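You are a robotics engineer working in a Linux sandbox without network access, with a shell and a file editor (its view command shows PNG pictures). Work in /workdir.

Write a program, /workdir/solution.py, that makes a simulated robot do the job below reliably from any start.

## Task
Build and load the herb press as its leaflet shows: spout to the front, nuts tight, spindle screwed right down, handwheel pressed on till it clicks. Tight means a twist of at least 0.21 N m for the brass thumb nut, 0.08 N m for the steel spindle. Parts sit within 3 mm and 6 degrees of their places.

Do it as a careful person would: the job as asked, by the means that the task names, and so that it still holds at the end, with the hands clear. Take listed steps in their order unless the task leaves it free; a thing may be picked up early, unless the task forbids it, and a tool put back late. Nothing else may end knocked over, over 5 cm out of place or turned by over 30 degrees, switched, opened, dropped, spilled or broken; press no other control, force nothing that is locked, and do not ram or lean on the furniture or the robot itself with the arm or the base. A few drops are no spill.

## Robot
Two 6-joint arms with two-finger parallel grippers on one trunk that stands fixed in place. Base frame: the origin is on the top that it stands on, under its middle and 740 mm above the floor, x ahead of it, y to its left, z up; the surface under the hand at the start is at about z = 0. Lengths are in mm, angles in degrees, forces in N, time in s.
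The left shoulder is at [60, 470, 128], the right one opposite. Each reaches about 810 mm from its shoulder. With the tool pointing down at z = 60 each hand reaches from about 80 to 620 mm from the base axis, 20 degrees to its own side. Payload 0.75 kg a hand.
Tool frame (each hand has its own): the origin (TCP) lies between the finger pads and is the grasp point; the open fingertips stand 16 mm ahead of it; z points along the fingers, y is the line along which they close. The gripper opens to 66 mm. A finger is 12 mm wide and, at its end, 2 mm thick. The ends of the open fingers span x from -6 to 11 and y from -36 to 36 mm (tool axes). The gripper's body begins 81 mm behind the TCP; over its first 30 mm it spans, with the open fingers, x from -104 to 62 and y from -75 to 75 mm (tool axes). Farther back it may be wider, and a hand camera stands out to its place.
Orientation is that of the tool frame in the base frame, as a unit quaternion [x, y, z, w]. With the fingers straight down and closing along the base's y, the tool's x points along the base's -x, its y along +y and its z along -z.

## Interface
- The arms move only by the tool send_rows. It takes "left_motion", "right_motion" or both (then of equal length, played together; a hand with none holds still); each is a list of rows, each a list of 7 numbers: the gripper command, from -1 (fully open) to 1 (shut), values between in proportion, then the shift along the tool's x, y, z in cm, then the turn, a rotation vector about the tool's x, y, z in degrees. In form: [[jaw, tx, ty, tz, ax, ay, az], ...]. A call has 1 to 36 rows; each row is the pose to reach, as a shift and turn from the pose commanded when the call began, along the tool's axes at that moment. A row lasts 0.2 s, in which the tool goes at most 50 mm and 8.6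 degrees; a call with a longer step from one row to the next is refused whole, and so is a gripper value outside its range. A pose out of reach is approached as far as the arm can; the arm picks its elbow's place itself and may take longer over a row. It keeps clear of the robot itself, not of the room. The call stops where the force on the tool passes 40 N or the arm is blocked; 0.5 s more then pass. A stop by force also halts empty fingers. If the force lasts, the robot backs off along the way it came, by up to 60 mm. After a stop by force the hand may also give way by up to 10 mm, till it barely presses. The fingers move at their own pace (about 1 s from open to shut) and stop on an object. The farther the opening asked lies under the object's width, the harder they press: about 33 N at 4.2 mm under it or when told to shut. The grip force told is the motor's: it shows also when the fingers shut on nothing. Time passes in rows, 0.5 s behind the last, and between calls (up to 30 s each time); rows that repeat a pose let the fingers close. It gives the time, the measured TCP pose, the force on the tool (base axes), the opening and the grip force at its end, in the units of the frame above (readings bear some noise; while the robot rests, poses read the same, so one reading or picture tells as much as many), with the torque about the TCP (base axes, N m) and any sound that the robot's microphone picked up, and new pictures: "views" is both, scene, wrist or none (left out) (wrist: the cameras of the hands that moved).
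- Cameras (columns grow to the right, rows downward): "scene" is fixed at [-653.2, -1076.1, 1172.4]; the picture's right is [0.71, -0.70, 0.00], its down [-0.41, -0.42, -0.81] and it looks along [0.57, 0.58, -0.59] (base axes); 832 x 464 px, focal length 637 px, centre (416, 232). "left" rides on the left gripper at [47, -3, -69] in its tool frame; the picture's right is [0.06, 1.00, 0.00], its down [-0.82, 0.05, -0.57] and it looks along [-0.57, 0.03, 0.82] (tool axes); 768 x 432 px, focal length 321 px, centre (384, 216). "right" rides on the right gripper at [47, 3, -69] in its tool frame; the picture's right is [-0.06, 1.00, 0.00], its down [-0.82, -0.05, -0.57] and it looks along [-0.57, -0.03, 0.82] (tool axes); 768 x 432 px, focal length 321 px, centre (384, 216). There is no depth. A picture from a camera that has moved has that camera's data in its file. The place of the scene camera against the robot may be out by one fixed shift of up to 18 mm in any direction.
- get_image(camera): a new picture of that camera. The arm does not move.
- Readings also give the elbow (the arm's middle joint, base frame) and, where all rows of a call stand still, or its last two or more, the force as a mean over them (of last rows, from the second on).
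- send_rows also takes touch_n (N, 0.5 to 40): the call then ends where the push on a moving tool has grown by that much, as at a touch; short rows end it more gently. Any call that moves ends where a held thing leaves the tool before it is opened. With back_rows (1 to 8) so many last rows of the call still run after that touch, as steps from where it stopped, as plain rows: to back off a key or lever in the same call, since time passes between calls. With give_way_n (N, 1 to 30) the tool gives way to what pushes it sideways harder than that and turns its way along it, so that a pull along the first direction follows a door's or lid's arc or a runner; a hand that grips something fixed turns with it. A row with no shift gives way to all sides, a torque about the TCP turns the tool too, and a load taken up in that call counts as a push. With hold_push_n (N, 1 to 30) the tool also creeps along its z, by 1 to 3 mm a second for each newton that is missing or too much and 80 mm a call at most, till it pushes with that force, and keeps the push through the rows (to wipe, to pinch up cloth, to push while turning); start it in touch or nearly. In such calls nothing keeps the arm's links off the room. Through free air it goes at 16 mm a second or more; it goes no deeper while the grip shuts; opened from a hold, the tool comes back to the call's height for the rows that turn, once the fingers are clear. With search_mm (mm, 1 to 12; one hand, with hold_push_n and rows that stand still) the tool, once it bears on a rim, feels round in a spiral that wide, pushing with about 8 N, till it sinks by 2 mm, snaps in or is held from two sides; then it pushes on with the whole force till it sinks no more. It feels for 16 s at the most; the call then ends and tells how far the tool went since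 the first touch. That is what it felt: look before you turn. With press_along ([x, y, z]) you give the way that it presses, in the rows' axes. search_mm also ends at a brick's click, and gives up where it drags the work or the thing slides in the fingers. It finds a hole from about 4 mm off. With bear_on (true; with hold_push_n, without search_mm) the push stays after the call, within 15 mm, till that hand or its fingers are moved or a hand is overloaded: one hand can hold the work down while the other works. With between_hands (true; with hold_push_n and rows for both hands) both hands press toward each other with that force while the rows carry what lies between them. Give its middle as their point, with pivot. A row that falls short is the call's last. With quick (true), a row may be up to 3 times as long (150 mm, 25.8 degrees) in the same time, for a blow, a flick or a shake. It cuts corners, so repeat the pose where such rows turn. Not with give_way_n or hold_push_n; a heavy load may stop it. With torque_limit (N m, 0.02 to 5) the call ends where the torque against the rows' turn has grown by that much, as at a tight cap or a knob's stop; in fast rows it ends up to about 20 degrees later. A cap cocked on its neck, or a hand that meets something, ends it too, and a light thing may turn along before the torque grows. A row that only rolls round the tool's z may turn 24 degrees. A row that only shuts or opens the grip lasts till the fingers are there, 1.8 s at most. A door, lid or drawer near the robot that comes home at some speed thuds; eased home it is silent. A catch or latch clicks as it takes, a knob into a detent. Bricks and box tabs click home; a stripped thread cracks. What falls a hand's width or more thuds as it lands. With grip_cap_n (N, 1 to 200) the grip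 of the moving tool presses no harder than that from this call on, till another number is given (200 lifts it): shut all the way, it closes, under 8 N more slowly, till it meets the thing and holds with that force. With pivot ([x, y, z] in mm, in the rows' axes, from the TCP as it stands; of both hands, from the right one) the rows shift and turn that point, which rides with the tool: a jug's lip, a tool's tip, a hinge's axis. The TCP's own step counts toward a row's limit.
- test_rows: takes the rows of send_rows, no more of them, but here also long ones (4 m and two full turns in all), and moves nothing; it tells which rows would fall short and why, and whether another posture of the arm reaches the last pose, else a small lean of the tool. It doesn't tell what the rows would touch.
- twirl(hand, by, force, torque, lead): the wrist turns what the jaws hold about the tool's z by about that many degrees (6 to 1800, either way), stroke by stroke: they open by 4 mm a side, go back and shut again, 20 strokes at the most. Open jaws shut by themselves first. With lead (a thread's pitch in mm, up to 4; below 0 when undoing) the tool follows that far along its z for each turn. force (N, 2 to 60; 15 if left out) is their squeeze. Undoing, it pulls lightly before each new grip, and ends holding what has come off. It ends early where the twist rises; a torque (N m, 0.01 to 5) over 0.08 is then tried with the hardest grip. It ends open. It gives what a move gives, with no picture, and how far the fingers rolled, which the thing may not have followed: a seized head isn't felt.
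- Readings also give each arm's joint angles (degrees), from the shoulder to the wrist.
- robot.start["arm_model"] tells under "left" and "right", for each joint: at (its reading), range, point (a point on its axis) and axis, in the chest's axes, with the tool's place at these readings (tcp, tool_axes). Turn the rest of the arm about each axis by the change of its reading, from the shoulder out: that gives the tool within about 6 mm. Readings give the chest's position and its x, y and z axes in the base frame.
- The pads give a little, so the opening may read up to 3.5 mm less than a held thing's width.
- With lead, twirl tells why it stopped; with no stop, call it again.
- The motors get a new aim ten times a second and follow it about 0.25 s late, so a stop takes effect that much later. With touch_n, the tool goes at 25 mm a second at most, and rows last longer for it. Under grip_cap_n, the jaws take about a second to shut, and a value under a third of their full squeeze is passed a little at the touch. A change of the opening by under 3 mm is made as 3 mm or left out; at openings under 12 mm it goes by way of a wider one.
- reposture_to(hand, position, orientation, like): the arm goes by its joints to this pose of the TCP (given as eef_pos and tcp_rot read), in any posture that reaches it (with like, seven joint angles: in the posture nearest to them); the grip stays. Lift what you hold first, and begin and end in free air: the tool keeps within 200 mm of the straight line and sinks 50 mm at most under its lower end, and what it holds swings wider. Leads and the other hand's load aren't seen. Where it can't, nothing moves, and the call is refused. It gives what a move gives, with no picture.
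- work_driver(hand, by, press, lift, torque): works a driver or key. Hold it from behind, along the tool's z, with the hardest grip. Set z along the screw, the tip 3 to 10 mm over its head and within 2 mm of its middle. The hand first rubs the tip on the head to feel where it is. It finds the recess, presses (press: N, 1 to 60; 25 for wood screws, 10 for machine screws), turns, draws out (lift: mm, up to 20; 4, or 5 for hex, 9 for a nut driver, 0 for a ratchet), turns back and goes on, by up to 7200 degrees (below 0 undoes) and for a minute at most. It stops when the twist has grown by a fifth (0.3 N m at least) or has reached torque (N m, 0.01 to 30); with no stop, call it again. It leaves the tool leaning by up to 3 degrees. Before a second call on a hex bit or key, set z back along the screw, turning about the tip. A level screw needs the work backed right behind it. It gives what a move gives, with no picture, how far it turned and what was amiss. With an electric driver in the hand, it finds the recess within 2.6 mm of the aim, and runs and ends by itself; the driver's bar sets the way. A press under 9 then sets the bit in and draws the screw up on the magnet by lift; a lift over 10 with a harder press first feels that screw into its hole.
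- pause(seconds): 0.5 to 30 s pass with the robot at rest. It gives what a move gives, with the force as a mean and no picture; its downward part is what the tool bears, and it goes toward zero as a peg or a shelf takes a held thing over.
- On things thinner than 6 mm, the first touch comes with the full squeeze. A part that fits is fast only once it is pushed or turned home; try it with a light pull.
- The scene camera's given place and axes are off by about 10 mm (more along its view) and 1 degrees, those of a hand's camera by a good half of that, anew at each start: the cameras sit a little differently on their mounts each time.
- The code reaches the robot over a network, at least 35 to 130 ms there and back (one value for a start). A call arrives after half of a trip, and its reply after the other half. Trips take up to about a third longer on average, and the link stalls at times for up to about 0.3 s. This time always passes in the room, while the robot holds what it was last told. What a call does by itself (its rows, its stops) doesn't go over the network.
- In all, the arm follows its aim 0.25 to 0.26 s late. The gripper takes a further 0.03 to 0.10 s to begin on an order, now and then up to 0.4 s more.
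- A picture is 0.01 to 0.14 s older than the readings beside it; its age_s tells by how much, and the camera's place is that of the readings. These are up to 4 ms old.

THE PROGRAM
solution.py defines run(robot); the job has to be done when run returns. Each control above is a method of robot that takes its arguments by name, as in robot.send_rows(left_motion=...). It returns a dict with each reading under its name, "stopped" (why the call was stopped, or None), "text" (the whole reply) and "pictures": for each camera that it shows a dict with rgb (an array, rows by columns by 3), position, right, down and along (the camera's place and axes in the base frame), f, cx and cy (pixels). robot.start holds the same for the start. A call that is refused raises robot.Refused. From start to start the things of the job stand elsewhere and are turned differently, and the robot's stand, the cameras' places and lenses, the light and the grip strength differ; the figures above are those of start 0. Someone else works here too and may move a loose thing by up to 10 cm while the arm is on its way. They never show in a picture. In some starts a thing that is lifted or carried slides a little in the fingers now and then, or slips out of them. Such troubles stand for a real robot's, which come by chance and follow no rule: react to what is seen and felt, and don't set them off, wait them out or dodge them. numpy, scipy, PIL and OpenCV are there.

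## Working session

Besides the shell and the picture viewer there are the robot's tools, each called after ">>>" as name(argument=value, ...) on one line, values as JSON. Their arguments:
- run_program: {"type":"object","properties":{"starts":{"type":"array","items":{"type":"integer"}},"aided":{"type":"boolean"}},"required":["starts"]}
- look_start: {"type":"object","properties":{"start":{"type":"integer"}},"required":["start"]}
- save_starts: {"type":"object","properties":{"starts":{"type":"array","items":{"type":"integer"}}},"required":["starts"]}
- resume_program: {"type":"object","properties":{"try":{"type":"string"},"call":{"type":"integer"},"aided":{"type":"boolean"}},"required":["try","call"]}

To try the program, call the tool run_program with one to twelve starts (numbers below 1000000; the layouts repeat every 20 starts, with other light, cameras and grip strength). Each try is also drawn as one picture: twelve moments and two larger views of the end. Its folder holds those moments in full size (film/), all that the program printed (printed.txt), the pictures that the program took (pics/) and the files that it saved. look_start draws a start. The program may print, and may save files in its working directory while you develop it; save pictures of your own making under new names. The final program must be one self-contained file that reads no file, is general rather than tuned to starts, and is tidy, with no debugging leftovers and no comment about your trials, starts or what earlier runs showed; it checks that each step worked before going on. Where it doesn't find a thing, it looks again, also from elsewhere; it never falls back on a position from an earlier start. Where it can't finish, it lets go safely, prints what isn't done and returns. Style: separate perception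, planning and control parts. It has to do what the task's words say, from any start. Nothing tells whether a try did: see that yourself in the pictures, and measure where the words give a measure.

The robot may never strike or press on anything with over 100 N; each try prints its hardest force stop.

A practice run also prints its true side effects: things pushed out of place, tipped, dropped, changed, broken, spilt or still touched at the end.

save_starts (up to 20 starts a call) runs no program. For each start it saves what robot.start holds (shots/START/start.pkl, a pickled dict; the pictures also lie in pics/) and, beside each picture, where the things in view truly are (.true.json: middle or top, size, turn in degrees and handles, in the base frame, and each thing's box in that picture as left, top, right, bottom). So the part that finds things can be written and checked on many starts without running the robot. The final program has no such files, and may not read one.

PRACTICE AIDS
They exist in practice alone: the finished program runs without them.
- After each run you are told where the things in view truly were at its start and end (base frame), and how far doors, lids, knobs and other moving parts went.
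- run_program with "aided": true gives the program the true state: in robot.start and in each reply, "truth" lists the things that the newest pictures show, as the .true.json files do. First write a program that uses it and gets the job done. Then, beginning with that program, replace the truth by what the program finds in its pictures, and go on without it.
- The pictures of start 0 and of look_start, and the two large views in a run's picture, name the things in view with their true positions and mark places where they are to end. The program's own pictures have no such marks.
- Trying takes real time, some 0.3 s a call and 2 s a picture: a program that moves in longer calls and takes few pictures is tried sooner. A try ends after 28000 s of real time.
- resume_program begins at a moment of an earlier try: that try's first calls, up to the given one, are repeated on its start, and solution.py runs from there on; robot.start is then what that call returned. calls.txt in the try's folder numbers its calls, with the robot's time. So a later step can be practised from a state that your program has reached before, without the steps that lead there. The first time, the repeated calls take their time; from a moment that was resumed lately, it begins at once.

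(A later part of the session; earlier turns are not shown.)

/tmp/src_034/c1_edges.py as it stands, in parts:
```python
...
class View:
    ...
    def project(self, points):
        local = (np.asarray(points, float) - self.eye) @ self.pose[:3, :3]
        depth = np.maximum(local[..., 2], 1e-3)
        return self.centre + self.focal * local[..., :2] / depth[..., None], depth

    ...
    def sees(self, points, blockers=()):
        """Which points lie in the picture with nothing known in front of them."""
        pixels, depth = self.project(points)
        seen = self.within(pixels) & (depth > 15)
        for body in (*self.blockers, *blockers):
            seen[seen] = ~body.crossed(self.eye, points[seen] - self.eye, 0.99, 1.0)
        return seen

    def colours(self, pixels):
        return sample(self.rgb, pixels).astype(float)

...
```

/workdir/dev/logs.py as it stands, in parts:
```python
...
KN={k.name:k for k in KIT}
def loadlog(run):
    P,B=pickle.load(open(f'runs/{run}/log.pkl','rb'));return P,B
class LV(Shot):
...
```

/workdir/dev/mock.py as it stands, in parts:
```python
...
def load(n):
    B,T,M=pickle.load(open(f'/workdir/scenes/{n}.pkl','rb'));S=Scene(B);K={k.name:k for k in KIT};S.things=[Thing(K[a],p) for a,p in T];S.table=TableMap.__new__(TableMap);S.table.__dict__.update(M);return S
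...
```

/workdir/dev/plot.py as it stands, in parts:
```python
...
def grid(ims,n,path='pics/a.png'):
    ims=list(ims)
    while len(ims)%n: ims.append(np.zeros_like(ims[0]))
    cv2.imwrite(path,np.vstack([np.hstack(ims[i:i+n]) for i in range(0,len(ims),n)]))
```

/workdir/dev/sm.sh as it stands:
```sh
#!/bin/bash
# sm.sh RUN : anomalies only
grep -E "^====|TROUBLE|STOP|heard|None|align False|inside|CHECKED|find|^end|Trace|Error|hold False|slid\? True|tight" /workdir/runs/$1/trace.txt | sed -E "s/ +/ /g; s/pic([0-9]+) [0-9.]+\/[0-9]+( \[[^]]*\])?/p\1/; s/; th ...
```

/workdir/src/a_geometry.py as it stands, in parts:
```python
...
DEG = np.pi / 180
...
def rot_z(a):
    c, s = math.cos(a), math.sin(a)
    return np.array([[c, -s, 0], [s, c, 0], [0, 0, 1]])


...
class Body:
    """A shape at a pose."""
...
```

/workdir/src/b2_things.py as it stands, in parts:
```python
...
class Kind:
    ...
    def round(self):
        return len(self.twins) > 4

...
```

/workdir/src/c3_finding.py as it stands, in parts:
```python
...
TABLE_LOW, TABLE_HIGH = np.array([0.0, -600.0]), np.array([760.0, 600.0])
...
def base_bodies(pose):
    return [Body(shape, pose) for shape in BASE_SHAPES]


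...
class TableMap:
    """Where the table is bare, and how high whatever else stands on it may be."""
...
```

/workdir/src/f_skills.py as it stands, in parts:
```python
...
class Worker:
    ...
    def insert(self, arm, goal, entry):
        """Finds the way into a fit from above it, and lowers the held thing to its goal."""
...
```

>>> run_program(starts=[2,15], aided=true)

```text
start 2: the program ran to its end; ended at 1124 s after 730 calls; force stops 0; side effects: none; picture: runs/038_start2/film.png
truly, at the start (base frame, mm): drip pan middle [250.0, -125.0, 10.0], turned 26.0 degrees; brass sieve middle [329.0, 321.0, 27.0], turned -89.0 degrees; perforated cylinder middle [463.0, 43.0, 30.0], turned -40.0 degrees; herb bag middle [467.0, -159.0, 10.0], turned -123.0 degrees; white divider middle [331.0, 241.0, 25.0], turned -89.0 degrees; herb bag middle [399.0, -289.0, 10.0], turned 134.0 degrees; steel ram middle [462.0, -59.0, 15.0], turned -113.0 degrees; black pillar middle [466.0, 324.0, 59.0], turned -89.0 degrees; black pillar middle [467.0, 267.0, 59.0], turned -89.0 degrees; blue crossbeam middle [186.0, 44.0, 9.0], turned 166.0 degrees; brass thumb nut middle [401.0, 330.0, 18.0], turned -89.0 degrees; brass thumb nut middle [402.0, 280.0, 18.0], turned -89.0 degrees; steel spindle middle [411.0, 226.0, 47.0], turned -89.0 degrees; red handwheel middle [214.0, 151.0, 9.0], turned 165.0 degrees; wooden parts board middle [392.0, 277.0, 20.0], turned -89.0 degrees; green sprayer middle [280.0, -405.0, 46.0], turned -59.0 degrees
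truly, at the end (base frame, mm): drip pan middle [339.0, 50.0, 24.0], turned -90.0 degrees; brass sieve middle [350.0, 51.0, 23.0], turned -103.0 degrees; perforated cylinder middle [350.0, 51.0, 53.0], turned 6.0 degrees; steel ram middle [349.0, 50.0, 83.0], turned -113.0 degrees; black pillar middle [349.0, -22.0, 63.0], turned -135.0 degrees; blue crossbeam middle [349.0, 51.0, 121.0], turned -90.0 degrees; red handwheel middle [349.0, 51.0, 173.0], turned 164.0 degrees; green sprayer middle [280.0, -455.0, 46.0], turned -28.0 degrees; green sprayer middle [230.0, -455.0, 46.0], turned 65.0 degrees; green sprayer middle [280.0, -405.0, 46.0], turned -59.0 degrees; green sprayer middle [230.0, -405.0, 46.0], turned 34.0 degrees; green sprayer middle [280.0, -505.0, 46.0], turned 3.0 degrees; green sprayer middle [230.0, -505.0, 46.0], turned 96.0 degrees; pink sprayer holder middle [255.0, -455.0, 24.0], turned -90.0 degrees; white bottle rack middle [240.0, -650.0, 11.0], turned -90.0 degrees; capping leaflet middle [459.0, -650.0, 133.0], turned -90.0 degrees
The press is built and loaded.

start 15: the program ran to its end; ended at 1311 s after 809 calls; force stops 0; side effects: none; picture: runs/038_start15/film.png
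truly, at the start (base frame, mm): drip pan middle [266.0, -291.0, 10.0], turned -8.0 degrees; brass sieve middle [336.0, 228.0, 27.0], turned -89.0 degrees; perforated cylinder middle [245.0, -83.0, 30.0], turned -166.0 degrees; herb bag middle [460.0, -222.0, 10.0], turned 53.0 degrees; white divider middle [337.0, 148.0, 25.0], turned -89.0 degrees; herb bag middle [461.0, -132.0, 10.0], turned -180.0 degrees; steel ram middle [450.0, -314.0, 15.0], turned -2.0 degrees; black pillar middle [473.0, 231.0, 59.0], turned -89.0 degrees; black pillar middle [474.0, 174.0, 59.0], turned -89.0 degrees; blue crossbeam middle [125.0, -114.0, 9.0], turned 131.0 degrees; brass thumb nut middle [407.0, 237.0, 18.0], turned -89.0 degrees; brass thumb nut middle [408.0, 187.0, 18.0], turned -89.0 degrees; steel spindle middle [418.0, 133.0, 47.0], turned -89.0 degrees; red handwheel middle [134.0, 123.0, 9.0], turned 156.0 degrees; white roller ball middle [395.0, 430.0, 19.0], turned 90.0 degrees; white roller ball middle [470.0, 430.0, 19.0], turned 90.0 degrees
truly, at the end (base frame, mm): drip pan middle [339.0, -51.0, 24.0], turned -90.0 degrees; brass sieve middle [349.0, -50.0, 23.0], turned -89.0 degrees; perforated cylinder middle [350.0, -49.0, 53.0], turned -167.0 degrees; steel ram middle [351.0, -50.0, 83.0], turned 13.0 degrees; black pillar middle [350.0, 23.0, 63.0], turned -118.0 degrees; black pillar middle [350.0, -122.0, 63.0], turned -90.0 degrees; blue crossbeam middle [349.0, -51.0, 121.0], turned 90.0 degrees; brass thumb nut middle [350.0, 22.0, 137.0], turned -138.0 degrees; brass thumb nut middle [350.0, -122.0, 137.0], turned -78.0 degrees; steel spindle middle [349.0, -51.0, 137.0], turned -104.0 degrees; red handwheel middle [349.0, -51.0, 173.0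], turned 168.0 degrees; green sprayer middle [280.0, -505.0, 46.0], turned -59.0 degrees; green sprayer middle [230.0, -505.0, 46.0], turned 34.0 degrees; green sprayer middle [280.0, -555.0, 46.0], turned -28.0 degrees; green sprayer middle [230.0, -555.0, 46.0], turned 65.0 degrees; white roller ball middle [245.0, 430.0, 19.0], turned 90.0 degrees
Trying again: the herb bag is not where it was.
Trying again: the handwheel slipped from the fingers.
The press is built and loaded.
```

```bash
cd /workdir; dev/sm.sh 038_start2 700; dev/sm.sh 038_start15 700; ls runs/038_start2 | grep -v state
```

```text
==== #41 t=49.0 drip pan; CHECKED [-0.1 0.3 -0.3] err[0.4 0.2 -0.3] tilt 0 yaw -90.0;
==== #72 t=118.0 sieve; CHECKED [0.1 0.5 -0.4] err[0.1 -0.1 -0.4] tilt 0;
==== #96 t=149.6 cylinder; CHECKED [0.1 0.8 -1.6] err[0.3 0.2 -1.6] tilt 0;
==== #125 t=186.8 herb bag; #155 p41 inside True 116 [0.24 -0.30 -2.02] [0.02 0.61 0.00] err[0.3 0.7 0.0] tilt 0; CHECKED [0 0 0.0] err[0.3 0.7 0.0] tilt 0;
==== #155 t=225.4 divider; #177 p47 inside True 160 [-0.11 0.18 -1.00] [0.00 0.00 0.99] err[1.3 0.7 0.0] tilt 0; CHECKED [0 0 0.0] err[1.3 0.7 0.0] tilt 0;
==== #177 t=254.6 herb bag; #208 p53 inside True 160 [0.21 -0.32 -1.35] [0.02 0.89 0.00] err[0.3 -0.3 0.0] tilt 0; CHECKED [0 0 0.0] err[0.3 -0.3 0.0] tilt 0;
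==== #208 t=296.5 ram; CHECKED [-1.0 -1.4 -0.6] err[0.2 0.2 0.4] tilt 0;
==== #245 t=339.7 pillar; CHECKED [-0.3 0.5 -0.0] err[-0.3 -0.6 -0.0] tilt 0;
==== #281 t=389.3 pillar; CHECKED [-0.3 -0.4 -1.3] err[1.0 -0.6 -1.3] tilt 0;
==== #318 t=437.6 crossbeam; CHECKED [-0.8 0.7 -1.0] err[0.2 -0.3 -1.0] tilt 0 yaw -90.0;
==== #346 t=476.1 thumb nut; CHECKED [-0.5 0.0 0.7] err[-0.5 0.0 0.7] tilt 0; #430 tq; 0.12 0.23 0.28 0.24 0.16 0.27 0.32 0.35 tight True; 0.20 0.28 0.37 tight True; CHECKED [0.0 -0.4 -0.4] err[0.1 -0.4 0.1] tilt 0;
==== #456 t=664.8 thumb nut; CHECKED [-0.1 0.7 0.0] err[-0.2 0.7 0.0] tilt 0; #548 tq; 0.14 0.18 0.25 0.25 0.20 0.16 0.21 0.29 0.33 0.39 tight True; 0.20 0.24 0.29 0.35 tight True; CHECKED [0.3 0.2 -0.4] err[0.3 0.2 0.1] tilt 0;
==== #572 t=867.9 spindle; #586 align False off [-0.8 0.9 0.0 0.1 0.3 0.1] h3.7 ; #604 align False off [0.8 -0.4 0.0 0.0 -0.1 -0.2] h5.7 ; CHECKED [-0.1 0.4 1.4] err[0.3 0.1 0.9] tilt 0; #662 tq; 0.11 0.18 0.17 0.13 0.33 tight True; 0.28 0.19 tight True; CHECKED [0.9 -0.2 0.3] err[0.8 -0.3 -0.2] tilt 0;
==== #683 t=1062.2 handwheel; CHECKED [-0.6 0.1 1.3] err[-0.5 0.6 0.3] tilt 0; #726 {} heard: snap; CHECKED [-0.9 0.5 0.5] err[0.2 -0.1 0.5] tilt 0;end 730 1124.2 987 53;


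==== #41 t=50.3 drip pan; CHECKED [0.2 -0.8 -0.6] err[-0.3 0.1 -0.5] tilt 0 yaw -90.0;
==== #72 t=125.3 sieve; CHECKED [-0.6 1.0 -0.2] err[0.5 0.2 -0.2] tilt 0;
==== #96 t=158.5 cylinder; CHECKED [0.8 0.5 -0.7] err[-0.3 0.1 -0.7] tilt 0;
==== #126 t=201.1 herb bag; #155 p41 inside True 160 [0.18 -0.09 -2.55] [0.00 0.11 0.00] err[0.3 -0.3 0.0] tilt 0; CHECKED [0 0 0.0] err[0.3 -0.3 0.0] tilt 0;
==== #155 t=241.2 divider; #179 align False off [-0.2 1.0 0.0 0.1 0.1 -0.0] h4.8 ; #186 p47 inside True 99 [-0.13 0.20 -0.84] [0.00 0.00 1.00] err[0.3 0.7 0.0] tilt 0; CHECKED [0 0 0.0] err[0.3 0.7 0.0] tilt 0;
==== #186 t=286.5 herb bag; #190 p48 locate herb bag 0.05/116 None; #190 TROUBLE the herb bag is not where it was;
==== #190 t=295.6 herb bag; #194 p49 #196 pic50 0.54/384 [0.3 0.1 0.3] find 2 0.75 [101.7 9.9 0.0][0 0 0.0] 0 err[-0.3 -0.1 0.0] tilt 0; #198 p51 #200 pic52 0.72/107 [0.5 -0.7 0.5] find 4 0.72 [102.1 10.0 0.0][0 0 0.0] 0 err[0.1 0.0 0.0] tilt 0; #230 p58 inside True 160 [0.19 -0.31 -1.58] [0.00 0.99 0.00] err[1.3 1.7 0.0] tilt 0; CHECKED [0 0 0.0] err[1.3 1.7 0.0] tilt 0;
==== #230 t=355.8 ram; #254 align False off [0.8 0.2 0.0 0.2 -0.1 -0.0] h5.0 ; CHECKED [0.1 0.2 3.0] err[-0.2 1.1 4.0] tilt 0;
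==== #264 t=401.4 pillar; CHECKED [1.1 -1.5 1.1] err[1.1 -2.1 1.1] tilt 0;
==== #293 t=447.5 pillar; CHECKED [-0.1 0.7 -0.1] err[0.1 0.5 -0.1] tilt 0;
==== #336 t=510.6 crossbeam; CHECKED [-0.9 -0.7 -0.8] err[0.1 0.3 -0.8] tilt 0 yaw 90.0;
==== #369 t=554.5 thumb nut; CHECKED [-0.5 0.5 0.1] err[-0.5 0.5 0.1] tilt 0; #447 tq; 0.16 0.15 0.24 0.30 0.24 0.36 0.30 tight True; 0.26 0.34 0.38 tight True; CHECKED [0.2 0.5 -0.8] err[0.2 0.5 -0.3] tilt 0;
==== #467 t=728.2 thumb nut; #502 align False off [0.3 0.6 0.0 0.2 0.1 -0.2] h5.6 ; CHECKED [-0.4 -0.1 0.5] err[-0.4 -0.1 0.5] tilt 0; #581 tq; 0.13 0.15 0.13 0.17 0.25 0.29 0.32 0.25 0.26 0.21 tight True; 0.26 0.34 0.42 tight True; CHECKED [0.8 0.2 -0.1] err[0.8 0.2 0.4] tilt 0;
==== #603 t=965.9 spindle; #616 align False off [-0.9 1.0 0.0 0.2 0.1 -0.0] h1.8 ; #635 align False off [0.7 -0.2 0.0 -0.0 -0.0 -0.0] h5.0 ; CHECKED [0.1 0.2 1.0] err[0.3 0.6 0.5] tilt 0; #709 tq; 0.12 0.13 0.18 0.16 0.17 0.20 0.27 tight True; 0.28 0.21 tight True; CHECKED [0.4 -0.3 -0.3] err[0.3 0.0 -0.8] tilt 0;
==== #727 t=1184.1 handwheel; #746 {} STOP heard: thud | row 11 (left hand): the held thing left the tool; #746 TROUBLE the handwheel slipped from the fingers;
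==== #746 t=1216.5 handwheel; #751 p142 #753 pic143 0.61/381 [0.3 0.1 -0.2] find 2 0.61 [-141.9 52.9 0.0][0 0 0.0] 0 err[0.1 -1.1 0.0] tilt 0; #755 p144 #757 pic145 0.46/119 [0.4 -0.0 0.2] find 4 0.59 [-141.9 52.9 0.0][0 0 0.0] 0 err[0.1 -1.1 0.0] tilt 0; CHECKED [-0.6 -0.2 1.4] err[-0.1 -0.2 0.4] tilt 0; #805 {} heard: snap; CHECKED [-0.7 -0.4 0.4] err[-0.2 -0.3 0.4] tilt 0;end 809 1311.4 1133 74;

aims.pkl
calls.txt
film
film.png
log.pkl
pics
printed.txt
scene.pkl
solution.py
trace.txt
```

>>> run_program(starts=[6,13], aided=true)

```text
start 6: the program ran to its end; ended at 1296 s after 790 calls; force stops 0; side effects: none; picture: runs/039_start6/film.png
truly, at the start (base frame, mm): drip pan middle [251.0, -208.0, 10.0], turned -121.0 degrees; brass sieve middle [334.0, 355.0, 27.0], turned -93.0 degrees; perforated cylinder middle [330.0, -324.0, 30.0], turned -93.0 degrees; herb bag middle [378.0, -180.0, 10.0], turned -112.0 degrees; white divider middle [330.0, 275.0, 25.0], turned -93.0 degrees; herb bag middle [541.0, -202.0, 10.0], turned -27.0 degrees; steel ram middle [241.0, -75.0, 15.0], turned 10.0 degrees; black pillar middle [471.0, 347.0, 59.0], turned -93.0 degrees; black pillar middle [468.0, 290.0, 59.0], turned -93.0 degrees; blue crossbeam middle [99.0, 134.0, 9.0], turned -118.0 degrees; brass thumb nut middle [407.0, 357.0, 18.0], turned -93.0 degrees; brass thumb nut middle [404.0, 308.0, 18.0], turned -93.0 degrees; steel spindle middle [409.0, 253.0, 47.0], turned -93.0 degrees; red handwheel middle [216.0, 166.0, 9.0], turned 114.0 degrees; wooden parts board middle [394.0, 306.0, 20.0], turned -93.0 degrees; press leaflet middle [640.0, 111.0, 133.0], turned -90.0 degrees
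truly, at the end (base frame, mm): drip pan middle [339.0, 49.0, 24.0], turned -89.0 degrees; brass sieve middle [348.0, 49.0, 23.0], turned 161.0 degrees; perforated cylinder middle [349.0, 49.0, 53.0], turned 57.0 degrees; steel ram middle [350.0, 49.0, 83.0], turned 85.0 degrees; black pillar middle [349.0, -22.0, 63.0], turned -138.0 degrees; black pillar middle [350.0, 123.0, 63.0], turned -123.0 degrees; blue crossbeam middle [350.0, 50.0, 121.0], turned -90.0 degrees; brass thumb nut middle [350.0, 122.0, 137.0], turned -157.0 degrees; brass thumb nut middle [350.0, -22.0, 137.0], turned -95.0 degrees; red handwheel middle [350.0, 50.0, 173.0], turned 113.0 degrees; green sprayer middle [280.0, -455.0, 46.0], turned -28.0 degrees; green sprayer middle [230.0, -455.0, 46.0], turned 65.0 degrees; green sprayer middle [280.0, -405.0, 46.0], turned -59.0 degrees; green sprayer middle [230.0, -405.0, 46.0], turned 34.0 degrees; green sprayer middle [280.0, -505.0, 46.0], turned 3.0 degrees; green sprayer middle [230.0, -505.0, 46.0], turned 96.0 degrees
Trying again: the spindle slipped from the fingers.
The press is built and loaded.

start 13: the program ran to its end; ended at 1060 s after 669 calls; force stops 0; side effects: cap leaflet was pushed out of place; picture: runs/039_start13/film.png
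truly, at the start (base frame, mm): drip pan middle [449.0, -179.0, 10.0], turned -88.0 degrees; brass sieve middle [347.0, 448.0, 27.0], turned -105.0 degrees; perforated cylinder middle [477.0, 230.0, 30.0], turned 124.0 degrees; herb bag middle [246.0, -76.0, 10.0], turned -77.0 degrees; white divider middle [326.0, 371.0, 25.0], turned -105.0 degrees; herb bag middle [477.0, -55.0, 10.0], turned 124.0 degrees; steel ram middle [593.0, -144.0, 15.0], turned 105.0 degrees; black pillar middle [479.0, 411.0, 59.0], turned -105.0 degrees; black pillar middle [464.0, 356.0, 59.0], turned -105.0 degrees; blue crossbeam middle [298.0, -6.0, 9.0], turned 0.0 degrees; brass thumb nut middle [418.0, 435.0, 18.0], turned -105.0 degrees; brass thumb nut middle [424.0, 382.0, 18.0], turned 161.0 degrees; steel spindle middle [384.0, 274.0, 11.0], turned 43.0 degrees; red handwheel middle [154.0, 293.0, 9.0], turned -33.0 degrees; green sprayer middle [280.0, -305.0, 46.0], turned -59.0 degrees; green sprayer middle [230.0, -305.0, 46.0], turned 34.0 degrees
truly, at the end (base frame, mm): drip pan middle [339.0, 149.0, 24.0], turned -90.0 degrees; brass sieve middle [350.0, 149.0, 23.0], turned -154.0 degrees; perforated cylinder middle [350.0, 149.0, 53.0], turned 94.0 degrees; steel ram middle [350.0, 148.0, 83.0], turned 170.0 degrees; black pillar middle [350.0, 79.0, 63.0], turned -165.0 degrees; black pillar middle [350.0, 223.0, 63.0], turned -135.0 degrees; blue crossbeam middle [350.0, 150.0, 121.0], turned -90.0 degrees; brass thumb nut middle [350.0, 78.0, 137.0], turned -170.0 degrees; brass thumb nut middle [350.0, 222.0, 137.0], turned 98.0 degrees; steel spindle middle [384.0, 274.0, 11.0], turned 43.0 degrees; red handwheel middle [154.0, 293.0, 9.0], turned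 -33.0 degrees; green sprayer middle [280.0, -405.0, 46.0], turned 3.0 degrees; green sprayer middle [230.0, -405.0, 46.0], turned 96.0 degrees; green sprayer middle [280.0, -355.0, 46.0], turned -28.0 degrees; green sprayer middle [230.0, -355.0, 46.0], turned 65.0 degrees; green sprayer middle [280.0, -305.0, 46.0], turned -59.0 degrees
Trying again: the ram slipped from the fingers.
Trying again: the spindle was missed by the fingers.
Trying again: the left arm finds no free way.
Trying again: the left arm finds no free way.
Trying again: the left arm finds no free way.
Trying again: the left arm finds no free way.
Trying again: the left arm finds no free way.
Trying again: the left arm finds no free way.
Trying again: the left arm finds no free way.
Trying again: the left arm finds no free way.
Trying again: the left arm finds no free way.
Trying again: the left arm finds no free way.
Stopped: the left arm finds no free way. Not done: spindle, handwheel.
```

```bash
cd /workdir && cat > dev/an.sh <<'EOF'
#!/bin/bash
# an.sh RUN... : short anomalies
for r in "$@"; do echo "--- $r"; /workdir/dev/sm.sh $r 4000 | sed -E "s/ #[0-9]+ align False off \[(-?0\.[0-9]|-?1\.[0-2]) (-?0\.[0-9]|-?1\.[0-2]) [^;]*;//g; s/ CHECKED \[(-?[01]\.?[0-9]? ?){3}\] err\[(-?[01]\.[0-9] ?){3}\] tilt [01]( yaw -?(8[89]|9[01])\.0)?;/ ok;/g; s/==== #([0-9]+) t=[0-9.]+/#\1/; s/ #[0-9]+ p[0-9]+ inside True [0-9]+ \[[^]]*\] (\[[^]]*\])[^;]*;/ in\1;/; s/\[0 0 0.0\]//g; s/ tight True/ T/g; s/0\.([0-9][0-9])/.\1/g" | tr '\n' ' ' | cut -c1-${W:-3500}; echo; done
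EOF
chmod +x dev/an.sh; dev/an.sh 039_start6 039_start13
```

```text
--- 039_start6
 #41 drip pan; ok; #74 sieve; ok; #96 cylinder; ok; #131 herb bag; in[.00 .24 .00]; CHECKED  err[-0.5 -2.8 0.0] tilt 0; #158 divider; in[.00 .00 .99]; ok; #180 herb bag; in[.01 .94 .00]; ok; #209 ram; #235 align False off [0.2 -1.3 0.0 -0.2 -0.0 -0.1] h6.1 ; ok; #241 pillar; ok; #274 pillar; ok; #322 crossbeam; ok; #367 thumb nut; ok; #452 tq; .18 .19 .32 .31 .35 T; .12 .28 .32 .27 .27 .22 T; ok; #472 thumb nut; ok; #513 align False off [0.7 1.9 0.0 0.2 -0.0 0.0] h7.4 ; #542 align False off [0.3 1.5 0.0 0.2 -0.1 0.0] h5.0 [57 40 42 1 99 -160]; #570 tq; .21 .29 .22 .31 .26 .18 .11 .10 T; .16 .16 .18 .28 .31 .28 .19 .24 T; ok; #597 spindle; #616 {} STOP row 5 (left hand): the held thing left the tool; #616 TROUBLE the spindle slipped from the fingers; #616 spindle; #621 p115 #623 pic116 .65/167 [0.1 -0.2 0.2] find 2 0.5 [59.1 201.8 10.0] 0 err[0.1 -0.2 0.5] tilt 0; #625 p117 #627 pic118 .67/168 [-0.2 -0.1 -0.0] find 4 .49 [59.1 201.6 10.0] 0 err[0.1 -0.4 0.5] tilt 0; ok; #721 tq; .14 .11 .13 .17 .14 .30 T; .17 .18 .25 T; ok; #740 handwheel; ok; #786 {} heard: snap; ok;end 790 1295.9 997 64;  

--- 039_start13
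 #41 drip pan; ok; #70 sieve; ok; #96 cylinder; ok; #124 herb bag; in[.00 .77 .00]; CHECKED  err[1.9 -2.4 0.0] tilt 0; #152 divider; in[.00 .00 1.00]; ok; #178 herb bag; in[.00 .99 .00]; ok; #206 ram; #219 {} STOP row 4 (right hand): the held thing left the tool; #219 TROUBLE the ram slipped from the fingers; #219 ram; #225 p56 #227 pic57 .00/0 find 2 .62 [241.4 -294.9 0.0] 0 err[-0.6 1.1 0.0] tilt 0; #229 p58 #231 pic59 .00/0 find 4 0.6 [241.5 -294.6 0.0] 0 err[-0.5 1.4 0.0] tilt 0; ok; #284 pillar; ok; #329 pillar; ok; #363 crossbeam; ok; #423 thumb nut; ok; #506 tq; .14 .16 .20 .16 .20 .27 .35 .36 T; .15 .16 .28 .40 T; ok; #527 thumb nut; ok; #611 tq; .17 .21 .28 .30 .35 T; .36 .29 T; ok; #627 spindle; #642 TROUBLE the spindle was missed by the fingers; #642 spindle; #646 p126 #648 pic127 .67/222 [0.0 -0.6 0.1] find 2 .46 [212.4 -25.7 20.2][-36.8 -3.1 -1.7] 40 err[154.3 -151.8 37.9] tilt 81; #650 p128 #652 pic129 .56/157 [-1.3 0.1 0.7] find 4 .25 [199.4 -54.1 -0.5] 0 err[165.4 -178.1 26.0] tilt 81; find 4 .43 [5.4 145.5 4.6][45.1 -34.2 -37.2] 81 err[0.9 -0.9 -0.5] tilt 81; #654 p130 #657 pic131 .74/22 find 6 .47 [4.4 144.9 4.6][46.1 -32.8 -35.5] 81 err[0.6 -0.6 -0.5] tilt 81; #658 TROUBLE the left arm finds no free way; #658 spindle; #659 TROUBLE the left arm finds no free way; #659 spindle; #660 TROUBLE the left arm finds no free way; #660 spindle; #661 TROUBLE the left arm finds no free way; #661 spindle; #662 TROUBLE the left arm finds no free way; #662 spindle; #663 TROUBLE the left arm finds no free way; #663 spindle; #664 TROUBLE the left arm finds no free way; #664 spindle; #665 TROUBLE the left arm finds no free way; #665 spindle; #666 TROUBLE the left arm finds no free way; #666 spindle; #667 TROUBLE the left arm finds no free way; #667 spindle; #668 TROUBLE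 the left arm finds no free way;end 669 1060.3 893 96;  
```

```bash
cd /workdir && sed -n '/==== #206/,/==== #284/p' runs/039_start13/trace.txt | cut -c1-200 | sed -E "s/ +/ /g" | head -34; sed -n '/==== #627/,/==== #659/p' runs/039_start13/trace.txt | cut -c1-220 | sed -E "s/ +/ /g"
```

```text
==== #206 t=295.3 ram
#206 t=295.3 PICK ram right -35 True [241.7 -292.4 0.0][0.0 0.0 0.0]
 #211 pic54 0.00/0 locate ram 0.69/113 [242.5 -292.7 -0.8][0.1 0.0 165.0] err[-0.5 1.3 -0.8] true[243 -294 15] tilt 0
 #213 align True off [-0.7 -0.2 0.0 -0.2 0.1 0.2] h4.7 [43 46 60 -39 56 -109]
 #214 pic55 0.00/0 locate ram 0.72/95 [242.8 -292.6 -1.2][0.2 0.0 165.0] err[-0.2 1.4 -1.2] true[243 -294 15] tilt 0
 #214 align True off [-1.1 -0.3 0.0 -0.2 0.1 0.2] h5.1 [43 46 60 -39 56 -109]
 #215 align True off [-0.6 0.1 0.0 -0.3 0.1 0.2] h3.4 
 #217 dip to 16.5 short -0.0 xy [-0.3 -0.3] F [0.0, 0.2, 1.4]
 #218 gripped gap 16.9 31.2 [0.2 0.0 0.1 0.0 -0.2 0.0]
 #219 send_rows {} STOP stopped in row 4 (right hand): the held thing left the tool; the commanded pose is now the measured one
 #219 TROUBLE the ram slipped from the fingers
==== #219 t=316.5 ram
 #225 pic56 0.00/0 #227 pic57 0.00/0 find 2 0.62 [241.4 -294.9 0.0][0.0 0.0 0.0] 0 err[-0.6 1.1 0.0] true[242 -296 15] tilt 0
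 #229 pic58 0.00/0 #231 pic59 0.00/0 find 4 0.6 [241.5 -294.6 0.0][0.0 0.0 0.0] 0 err[-0.5 1.4 0.0] true[242 -296 15] tilt 0
#231 t=339.8 PICK ram right -35 True [241.5 -294.6 0.0][0.0 0.0 0.0]
 #235 pic60 0.00/0 locate ram 0.68/115 [241.5 -294.6 -0.7][-0.0 0.0 165.0] err[-0.5 1.4 -0.7] true[242 -296 15] tilt 0
 #236 align True off [0.7 -0.9 0.0 -0.2 0.2 -0.1] h8.1 [42 45 61 -39 56 -108]
 #237 pic61 0.00/0 locate ram 0.71/99 [241.6 -294.3 -1.2][0.1 0.0 165.0] err[-0.4 1.7 -1.2] true[242 -296 15] tilt 0
 #237 align True off [0.6 -1.2 0.0 -0.3 0.1 -0.1] h8.6 [42 45 61 -39 56 -108]
 #239 align True off [0.3 -0.0 0.0 0.2 0.1 -0.3] h5.4 
 #241 dip to 16.5 short 0.4 xy [1.0 0.2] F [-1.7, -1.0, 0.6]
 #242 gripped gap 16.9 30.9 [-1.1 0.0 -0.2 0.0 -0.2 0.0]
 #244 pic62 0.00/0 hold True 0.76/83 0.76/83 [-1.1 0.1 -0.1 -0.1 -0.4 -0.4] [240.8 -293.5 23.7][0.6 -0.1 165.3] err[-0.0 1.5 -1.3] true[241 -295 40] tilt 0
 #247 pic63 0.61/354 [-0.5 -0.7 -0.1] hold True 0.77/83 0.67/83 [-1.1 0.1 0.0 -0.1 -0.3 -0.3] [-1.0 2.3 139.4][-0.8 -1.5 -134.4] err[0.8 0.9 -1.6] true[-2 1 156] tilt 2
 #248 align True off [-0.6 0.3 -0.0 0.2 -0.4 0.3] h-0.1 [71 50 40 -20 56 -150]
 #249 pic64 0.63/328 [-0.3 -0.3 0.5] slid? False 0.74/85 0.60/86 err[-0.0 0.6 -0.6] true[0 -1 98] tilt 1
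 #251 align True off [0.4 0.1 0.0 0.1 -0.2 0.1] h4.1 
 #255 dip to 77.0 short 2.2 xy [0.0 -0.1] F [0.1, 0.4, -1.7]
 #257 align True off [-0.2 -0.3 0.0 0.1 0.0 0.0] h2.0 [71 50 39 -20 57 -151]
 #258 pic65 0.63/337 [-0.1 -0.1 0.2] slid? False 0.71/85 0.62/86 err[0.6 1.2 -0.8] true[0 -2 100] tilt 0
 #261 align True off [-0.3 0.3 0.0 -0.0 0.1 0.1] h7.6 
 #264 dip to 77.0 short -3.3 xy [-0.7 -1.4] F [-1.7, -6.2, -2.2]
 #268 dip to 69.0 short 3.3 xy [-0.6 -0.7] F [-0.4, -1.7, -0.5]
 #271 pic66 0.61/341 [-0.3 -0.0 -0.1] hold True 0.79/83 0.65/83 [-1.2 0.1 0.0 -0.0 -0.4 -0.3] [1.0 1.3 137.5][-0.8 -1.8 -134.9] err[0.8 0.8 -0.5] true[0 0 153] tilt 2
==== #627 t=970.7 spindle
#627 t=970.7 PICK spindle left 60 True [4.7 144.4 4.6][47.6 -30.6 -32.7]
 #631 pic124 0.56/144 [0.3 -0.6 0.4] locate spindle 0.48/245 [3.8 144.5 5.2][46.6 -32.1 -34.6] err[0.3 -0.5 0.2] true[34 124 11] tilt 81
 #632 align True off [-0.0 -1.1 0.0 -0.3 -0.1 0.0] h4.6 [-32 31 82 4 89 3]
 #633 pic125 0.49/135 [0.1 -0.0 0.1] locate spindle 0.46/220 [3.5 144.2 6.0][46.6 -32.0 -34.4] err[0.0 -0.7 0.9] true[34 124 11] tilt 81
 #633 align True off [0.4 -1.1 0.0 -0.3 -0.2 -0.2] h3.9 [-32 31 82 4 89 3]
 #636 align True off [0.2 -0.4 0.0 0.0 0.1 0.2] h4.8 
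 #640 dip to 13.5 short 4.5 xy [1.7 -1.5] F [-1.4, 2.3, 16.7]
 #642 TROUBLE the spindle was missed by the fingers
==== #642 t=992.0 spindle
 #646 pic126 0.59/335 [0.4 -0.4 0.3] #648 pic127 0.67/222 [0.0 -0.6 0.1] find 2 0.46 [212.4 -25.7 20.2][-36.8 -3.1 -1.7] 40 err[154.3 -151.8 37.9] true[34 124 11] tilt 81
 #650 pic128 0.00/0 #652 pic129 0.56/157 [-1.3 0.1 0.7] find 4 0.25 [199.4 -54.1 -0.5][0.0 0.0 0.0] 0 err[165.4 -178.1 26.0] true[34 124 11] tilt 81
 find 4 0.43 [5.4 145.5 4.6][45.1 -34.2 -37.2] 81 err[0.9 -0.9 -0.5] true[34 124 11] tilt 81
 #654 pic130 0.65/174 [0.5 -0.4 0.5] #657 pic131 0.74/22 find 6 0.47 [4.4 144.9 4.6][46.1 -32.8 -35.5] 81 err[0.6 -0.6 -0.5] true[34 124 11] tilt 81
#657 t=1032.7 PICK spindle left 45 True [4.4 144.9 4.6][46.1 -32.8 -35.5]
 #658 TROUBLE the left arm finds no free way
==== #658 t=1040.6 spindle
#658 t=1040.6 PICK spindle left 45 True [4.4 144.9 4.6][46.1 -32.8 -95.2]
 #659 TROUBLE the left arm finds no free way
==== #659 t=1042.4 spindle
```

View /workdir/runs/039_start13/film.png

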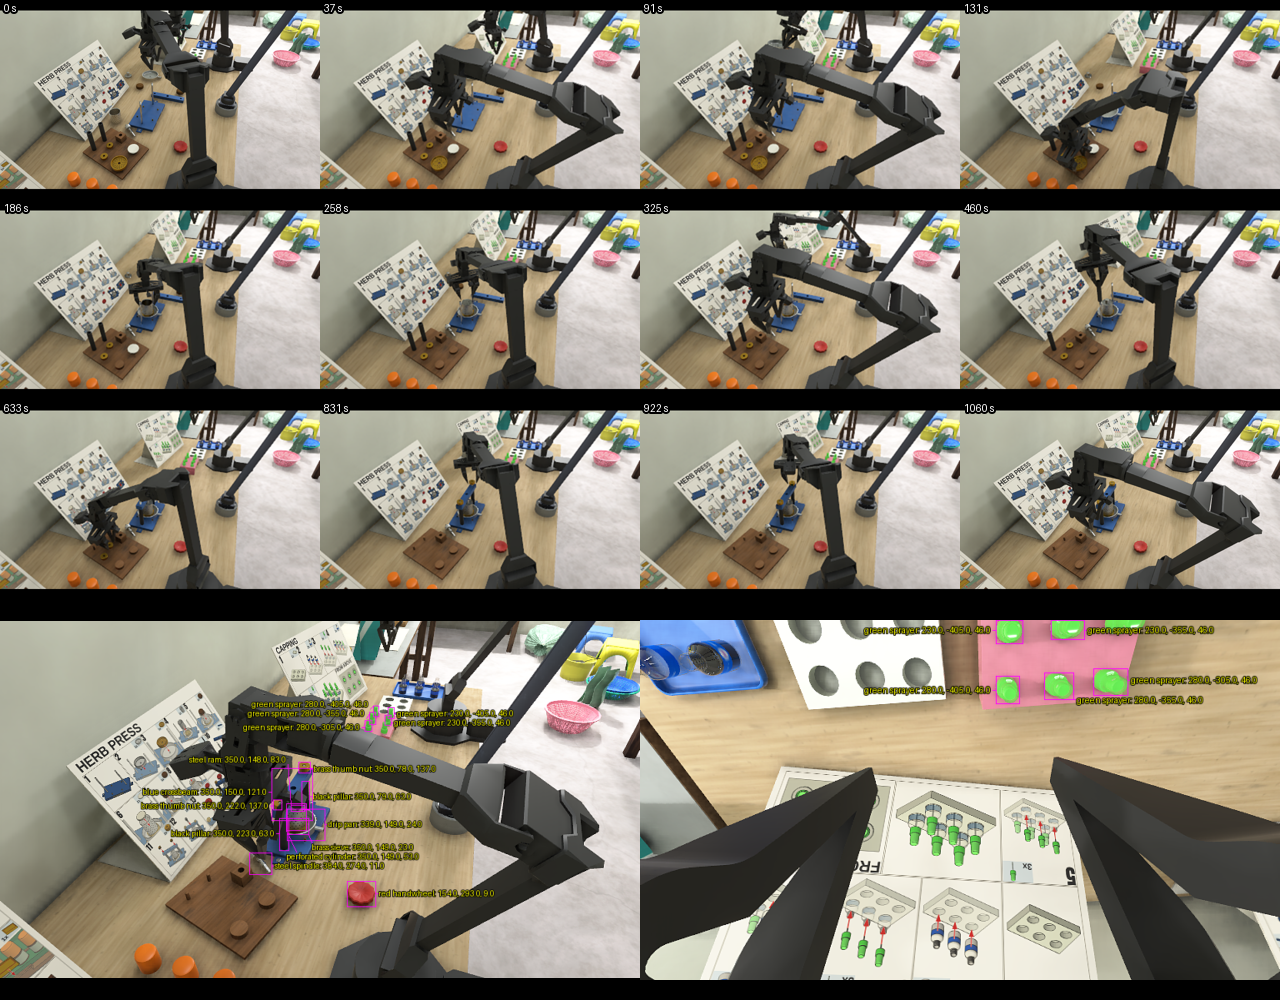

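```bash
cd /workdir && ls runs/039_start13/film; cat > /tmp/t.py <<'EOF'
import sys;sys.path.insert(0,'dev')
from logs import *
fs=sorted(glob.glob('runs/039_start13/film/*'))
ims=[]
for f in fs[:12]:
    im=cv2.imread(f);h,w=im.shape[:2];c=cv2.resize(im[:int(h*.45),int(w*.3):int(w*.75)],(300,170));cv2.putText(c,f[-14:],(4,14),0,.5,(0,0,255),1);ims.append(c)
grid(ims,4)
P,B=loadlog('039_start13')
print({(t['name'],tuple(t['centre']),t['yaw'],t['tilt'],tuple(t.get('size',()))) for p in P for t in p['truth'] or [] if 'leaflet' in t['name']})
for i,p in enumerate(P):
    for t in p['truth'] or []:
        if 'cap' in t['name'] and 'leaflet' in t['name']: print(i,p['n'],t['centre'],end='; ')
EOF
python3 /tmp/t.py
```

```text
00_0s.png
01_37s.png
02_91s.png
03_131s.png
04_186s.png
05_258s.png
06_325s.png
07_460s.png
08_633s.png
09_831s.png
10_922s.png
11_1060s.png
{('press leaflet', (636.0, 170.0, 133.0), -91.0, 0, (420.0, 193.0, 265.0)), ('capping leaflet', (505.0, -519.0, 133.0), -100.0, 0, (420.0, 193.0, 265.0)), ('capping leaflet', (459.0, -550.0, 133.0), -90.0, 0, (420.0, 193.0, 265.0))}
39 139 [459.0, -550.0, 133.0]; 45 165 [459.0, -550.0, 133.0]; 51 194 [459.0, -550.0, 133.0]; 80 363 [505.0, -519.0, 133.0]; 81 366 [505.0, -519.0, 133.0]; 82 368 [505.0, -519.0, 133.0]; 83 375 [505.0, -519.0, 133.0]; 110 546 [505.0, -519.0, 133.0]; 112 554 [505.0, -519.0, 133.0]; 113 557 [505.0, -519.0, 133.0]; 114 559 [505.0, -519.0, 133.0]; 123 627 [505.0, -519.0, 133.0]; 
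```

View /workdir/pics/a.png

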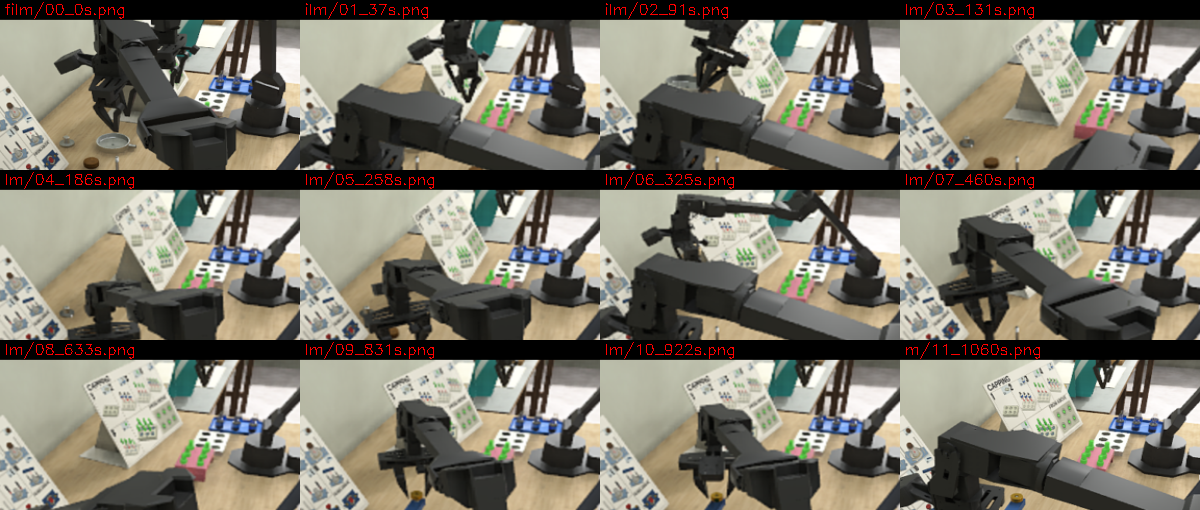

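```bash
cd /workdir && cat > dev/tmap.py <<'EOF'
import sys;sys.path.insert(0,'dev')
from logs import *
ims=[]
for r in sys.argv[1:]:
    P,B=loadlog(r);shots=[LV(p) for p in P[:18]];_,T,_=pickle.load(open(f'runs/{r}/scene.pkl','rb'))
    known=base_bodies(B)+[Body(KN[n].shape,p) for n,p in T];M=TableMap(shots,known)
    pts=M.points;col=np.zeros((*pts.shape[:2],3));best=np.full(pts.shape[:2],1e9)
    for s in shots:
        v=s.sees(pts);d=np.linalg.norm(pts-s.eye,axis=2);m=v&(d<best);col[m]=s.colours(s.project(pts[m])[0]);best[m]=d[m]
    h=cv2.applyColorMap(np.clip(M.height/280*255,0,255).astype('u1'),cv2.COLORMAP_JET);h[M.height==0]=255
    for im in (col[:,:,::-1].astype('u1'),h):
        im=cv2.resize(im,None,fx=3,fy=3,interpolation=cv2.INTER_NEAREST)
        for c,y in {(tuple(t['centre']),t['yaw']) for p in P for t in p['truth'] or [] if 'leaflet' in t['name']}:
            q=np.array([c[:2]+(rot_z(y*DEG)@[a*210,b*96,0])[:2] for a,b in((-1,-1),(1,-1),(1,1),(-1,1))])
            cv2.polylines(im,[(((q-TABLE_LOW)/2)[:,::-1]).astype(np.int32)],True,(255,0,255),1)
        im=im[::-1,::-1].copy();cv2.putText(im,r,(4,370),0,.5,(0,0,255),1);ims.append(im)
grid(ims,2)
EOF
OMP_NUM_THREADS=1 python3 dev/tmap.py 039_start13 038_start15 038_start2; python3 - <<'EOF'
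import json,glob
for n in range(20):
    S=set()
    for f in glob.glob(f'/workdir/shots/{n}/pics/*.true.json'):
        T=json.load(open(f));T=T if isinstance(T,list) else T.get('things',T)
        S|={(t['name'][:5],*[round(x) for x in t['centre'][:2]],round(t['yaw'])) for t in T if 'leaflet' in t['name']}
    print(n,sorted(S),end='; ')
EOF
```

```text
0 []; 1 []; 2 []; 3 []; 4 []; 5 []; 6 [('press', 640, 111, -90)]; 7 []; 8 []; 9 []; 10 []; 11 []; 12 []; 13 []; 14 []; 15 []; 16 []; 17 []; 18 [('press', 615, 98, -89)]; 19 []; 
```

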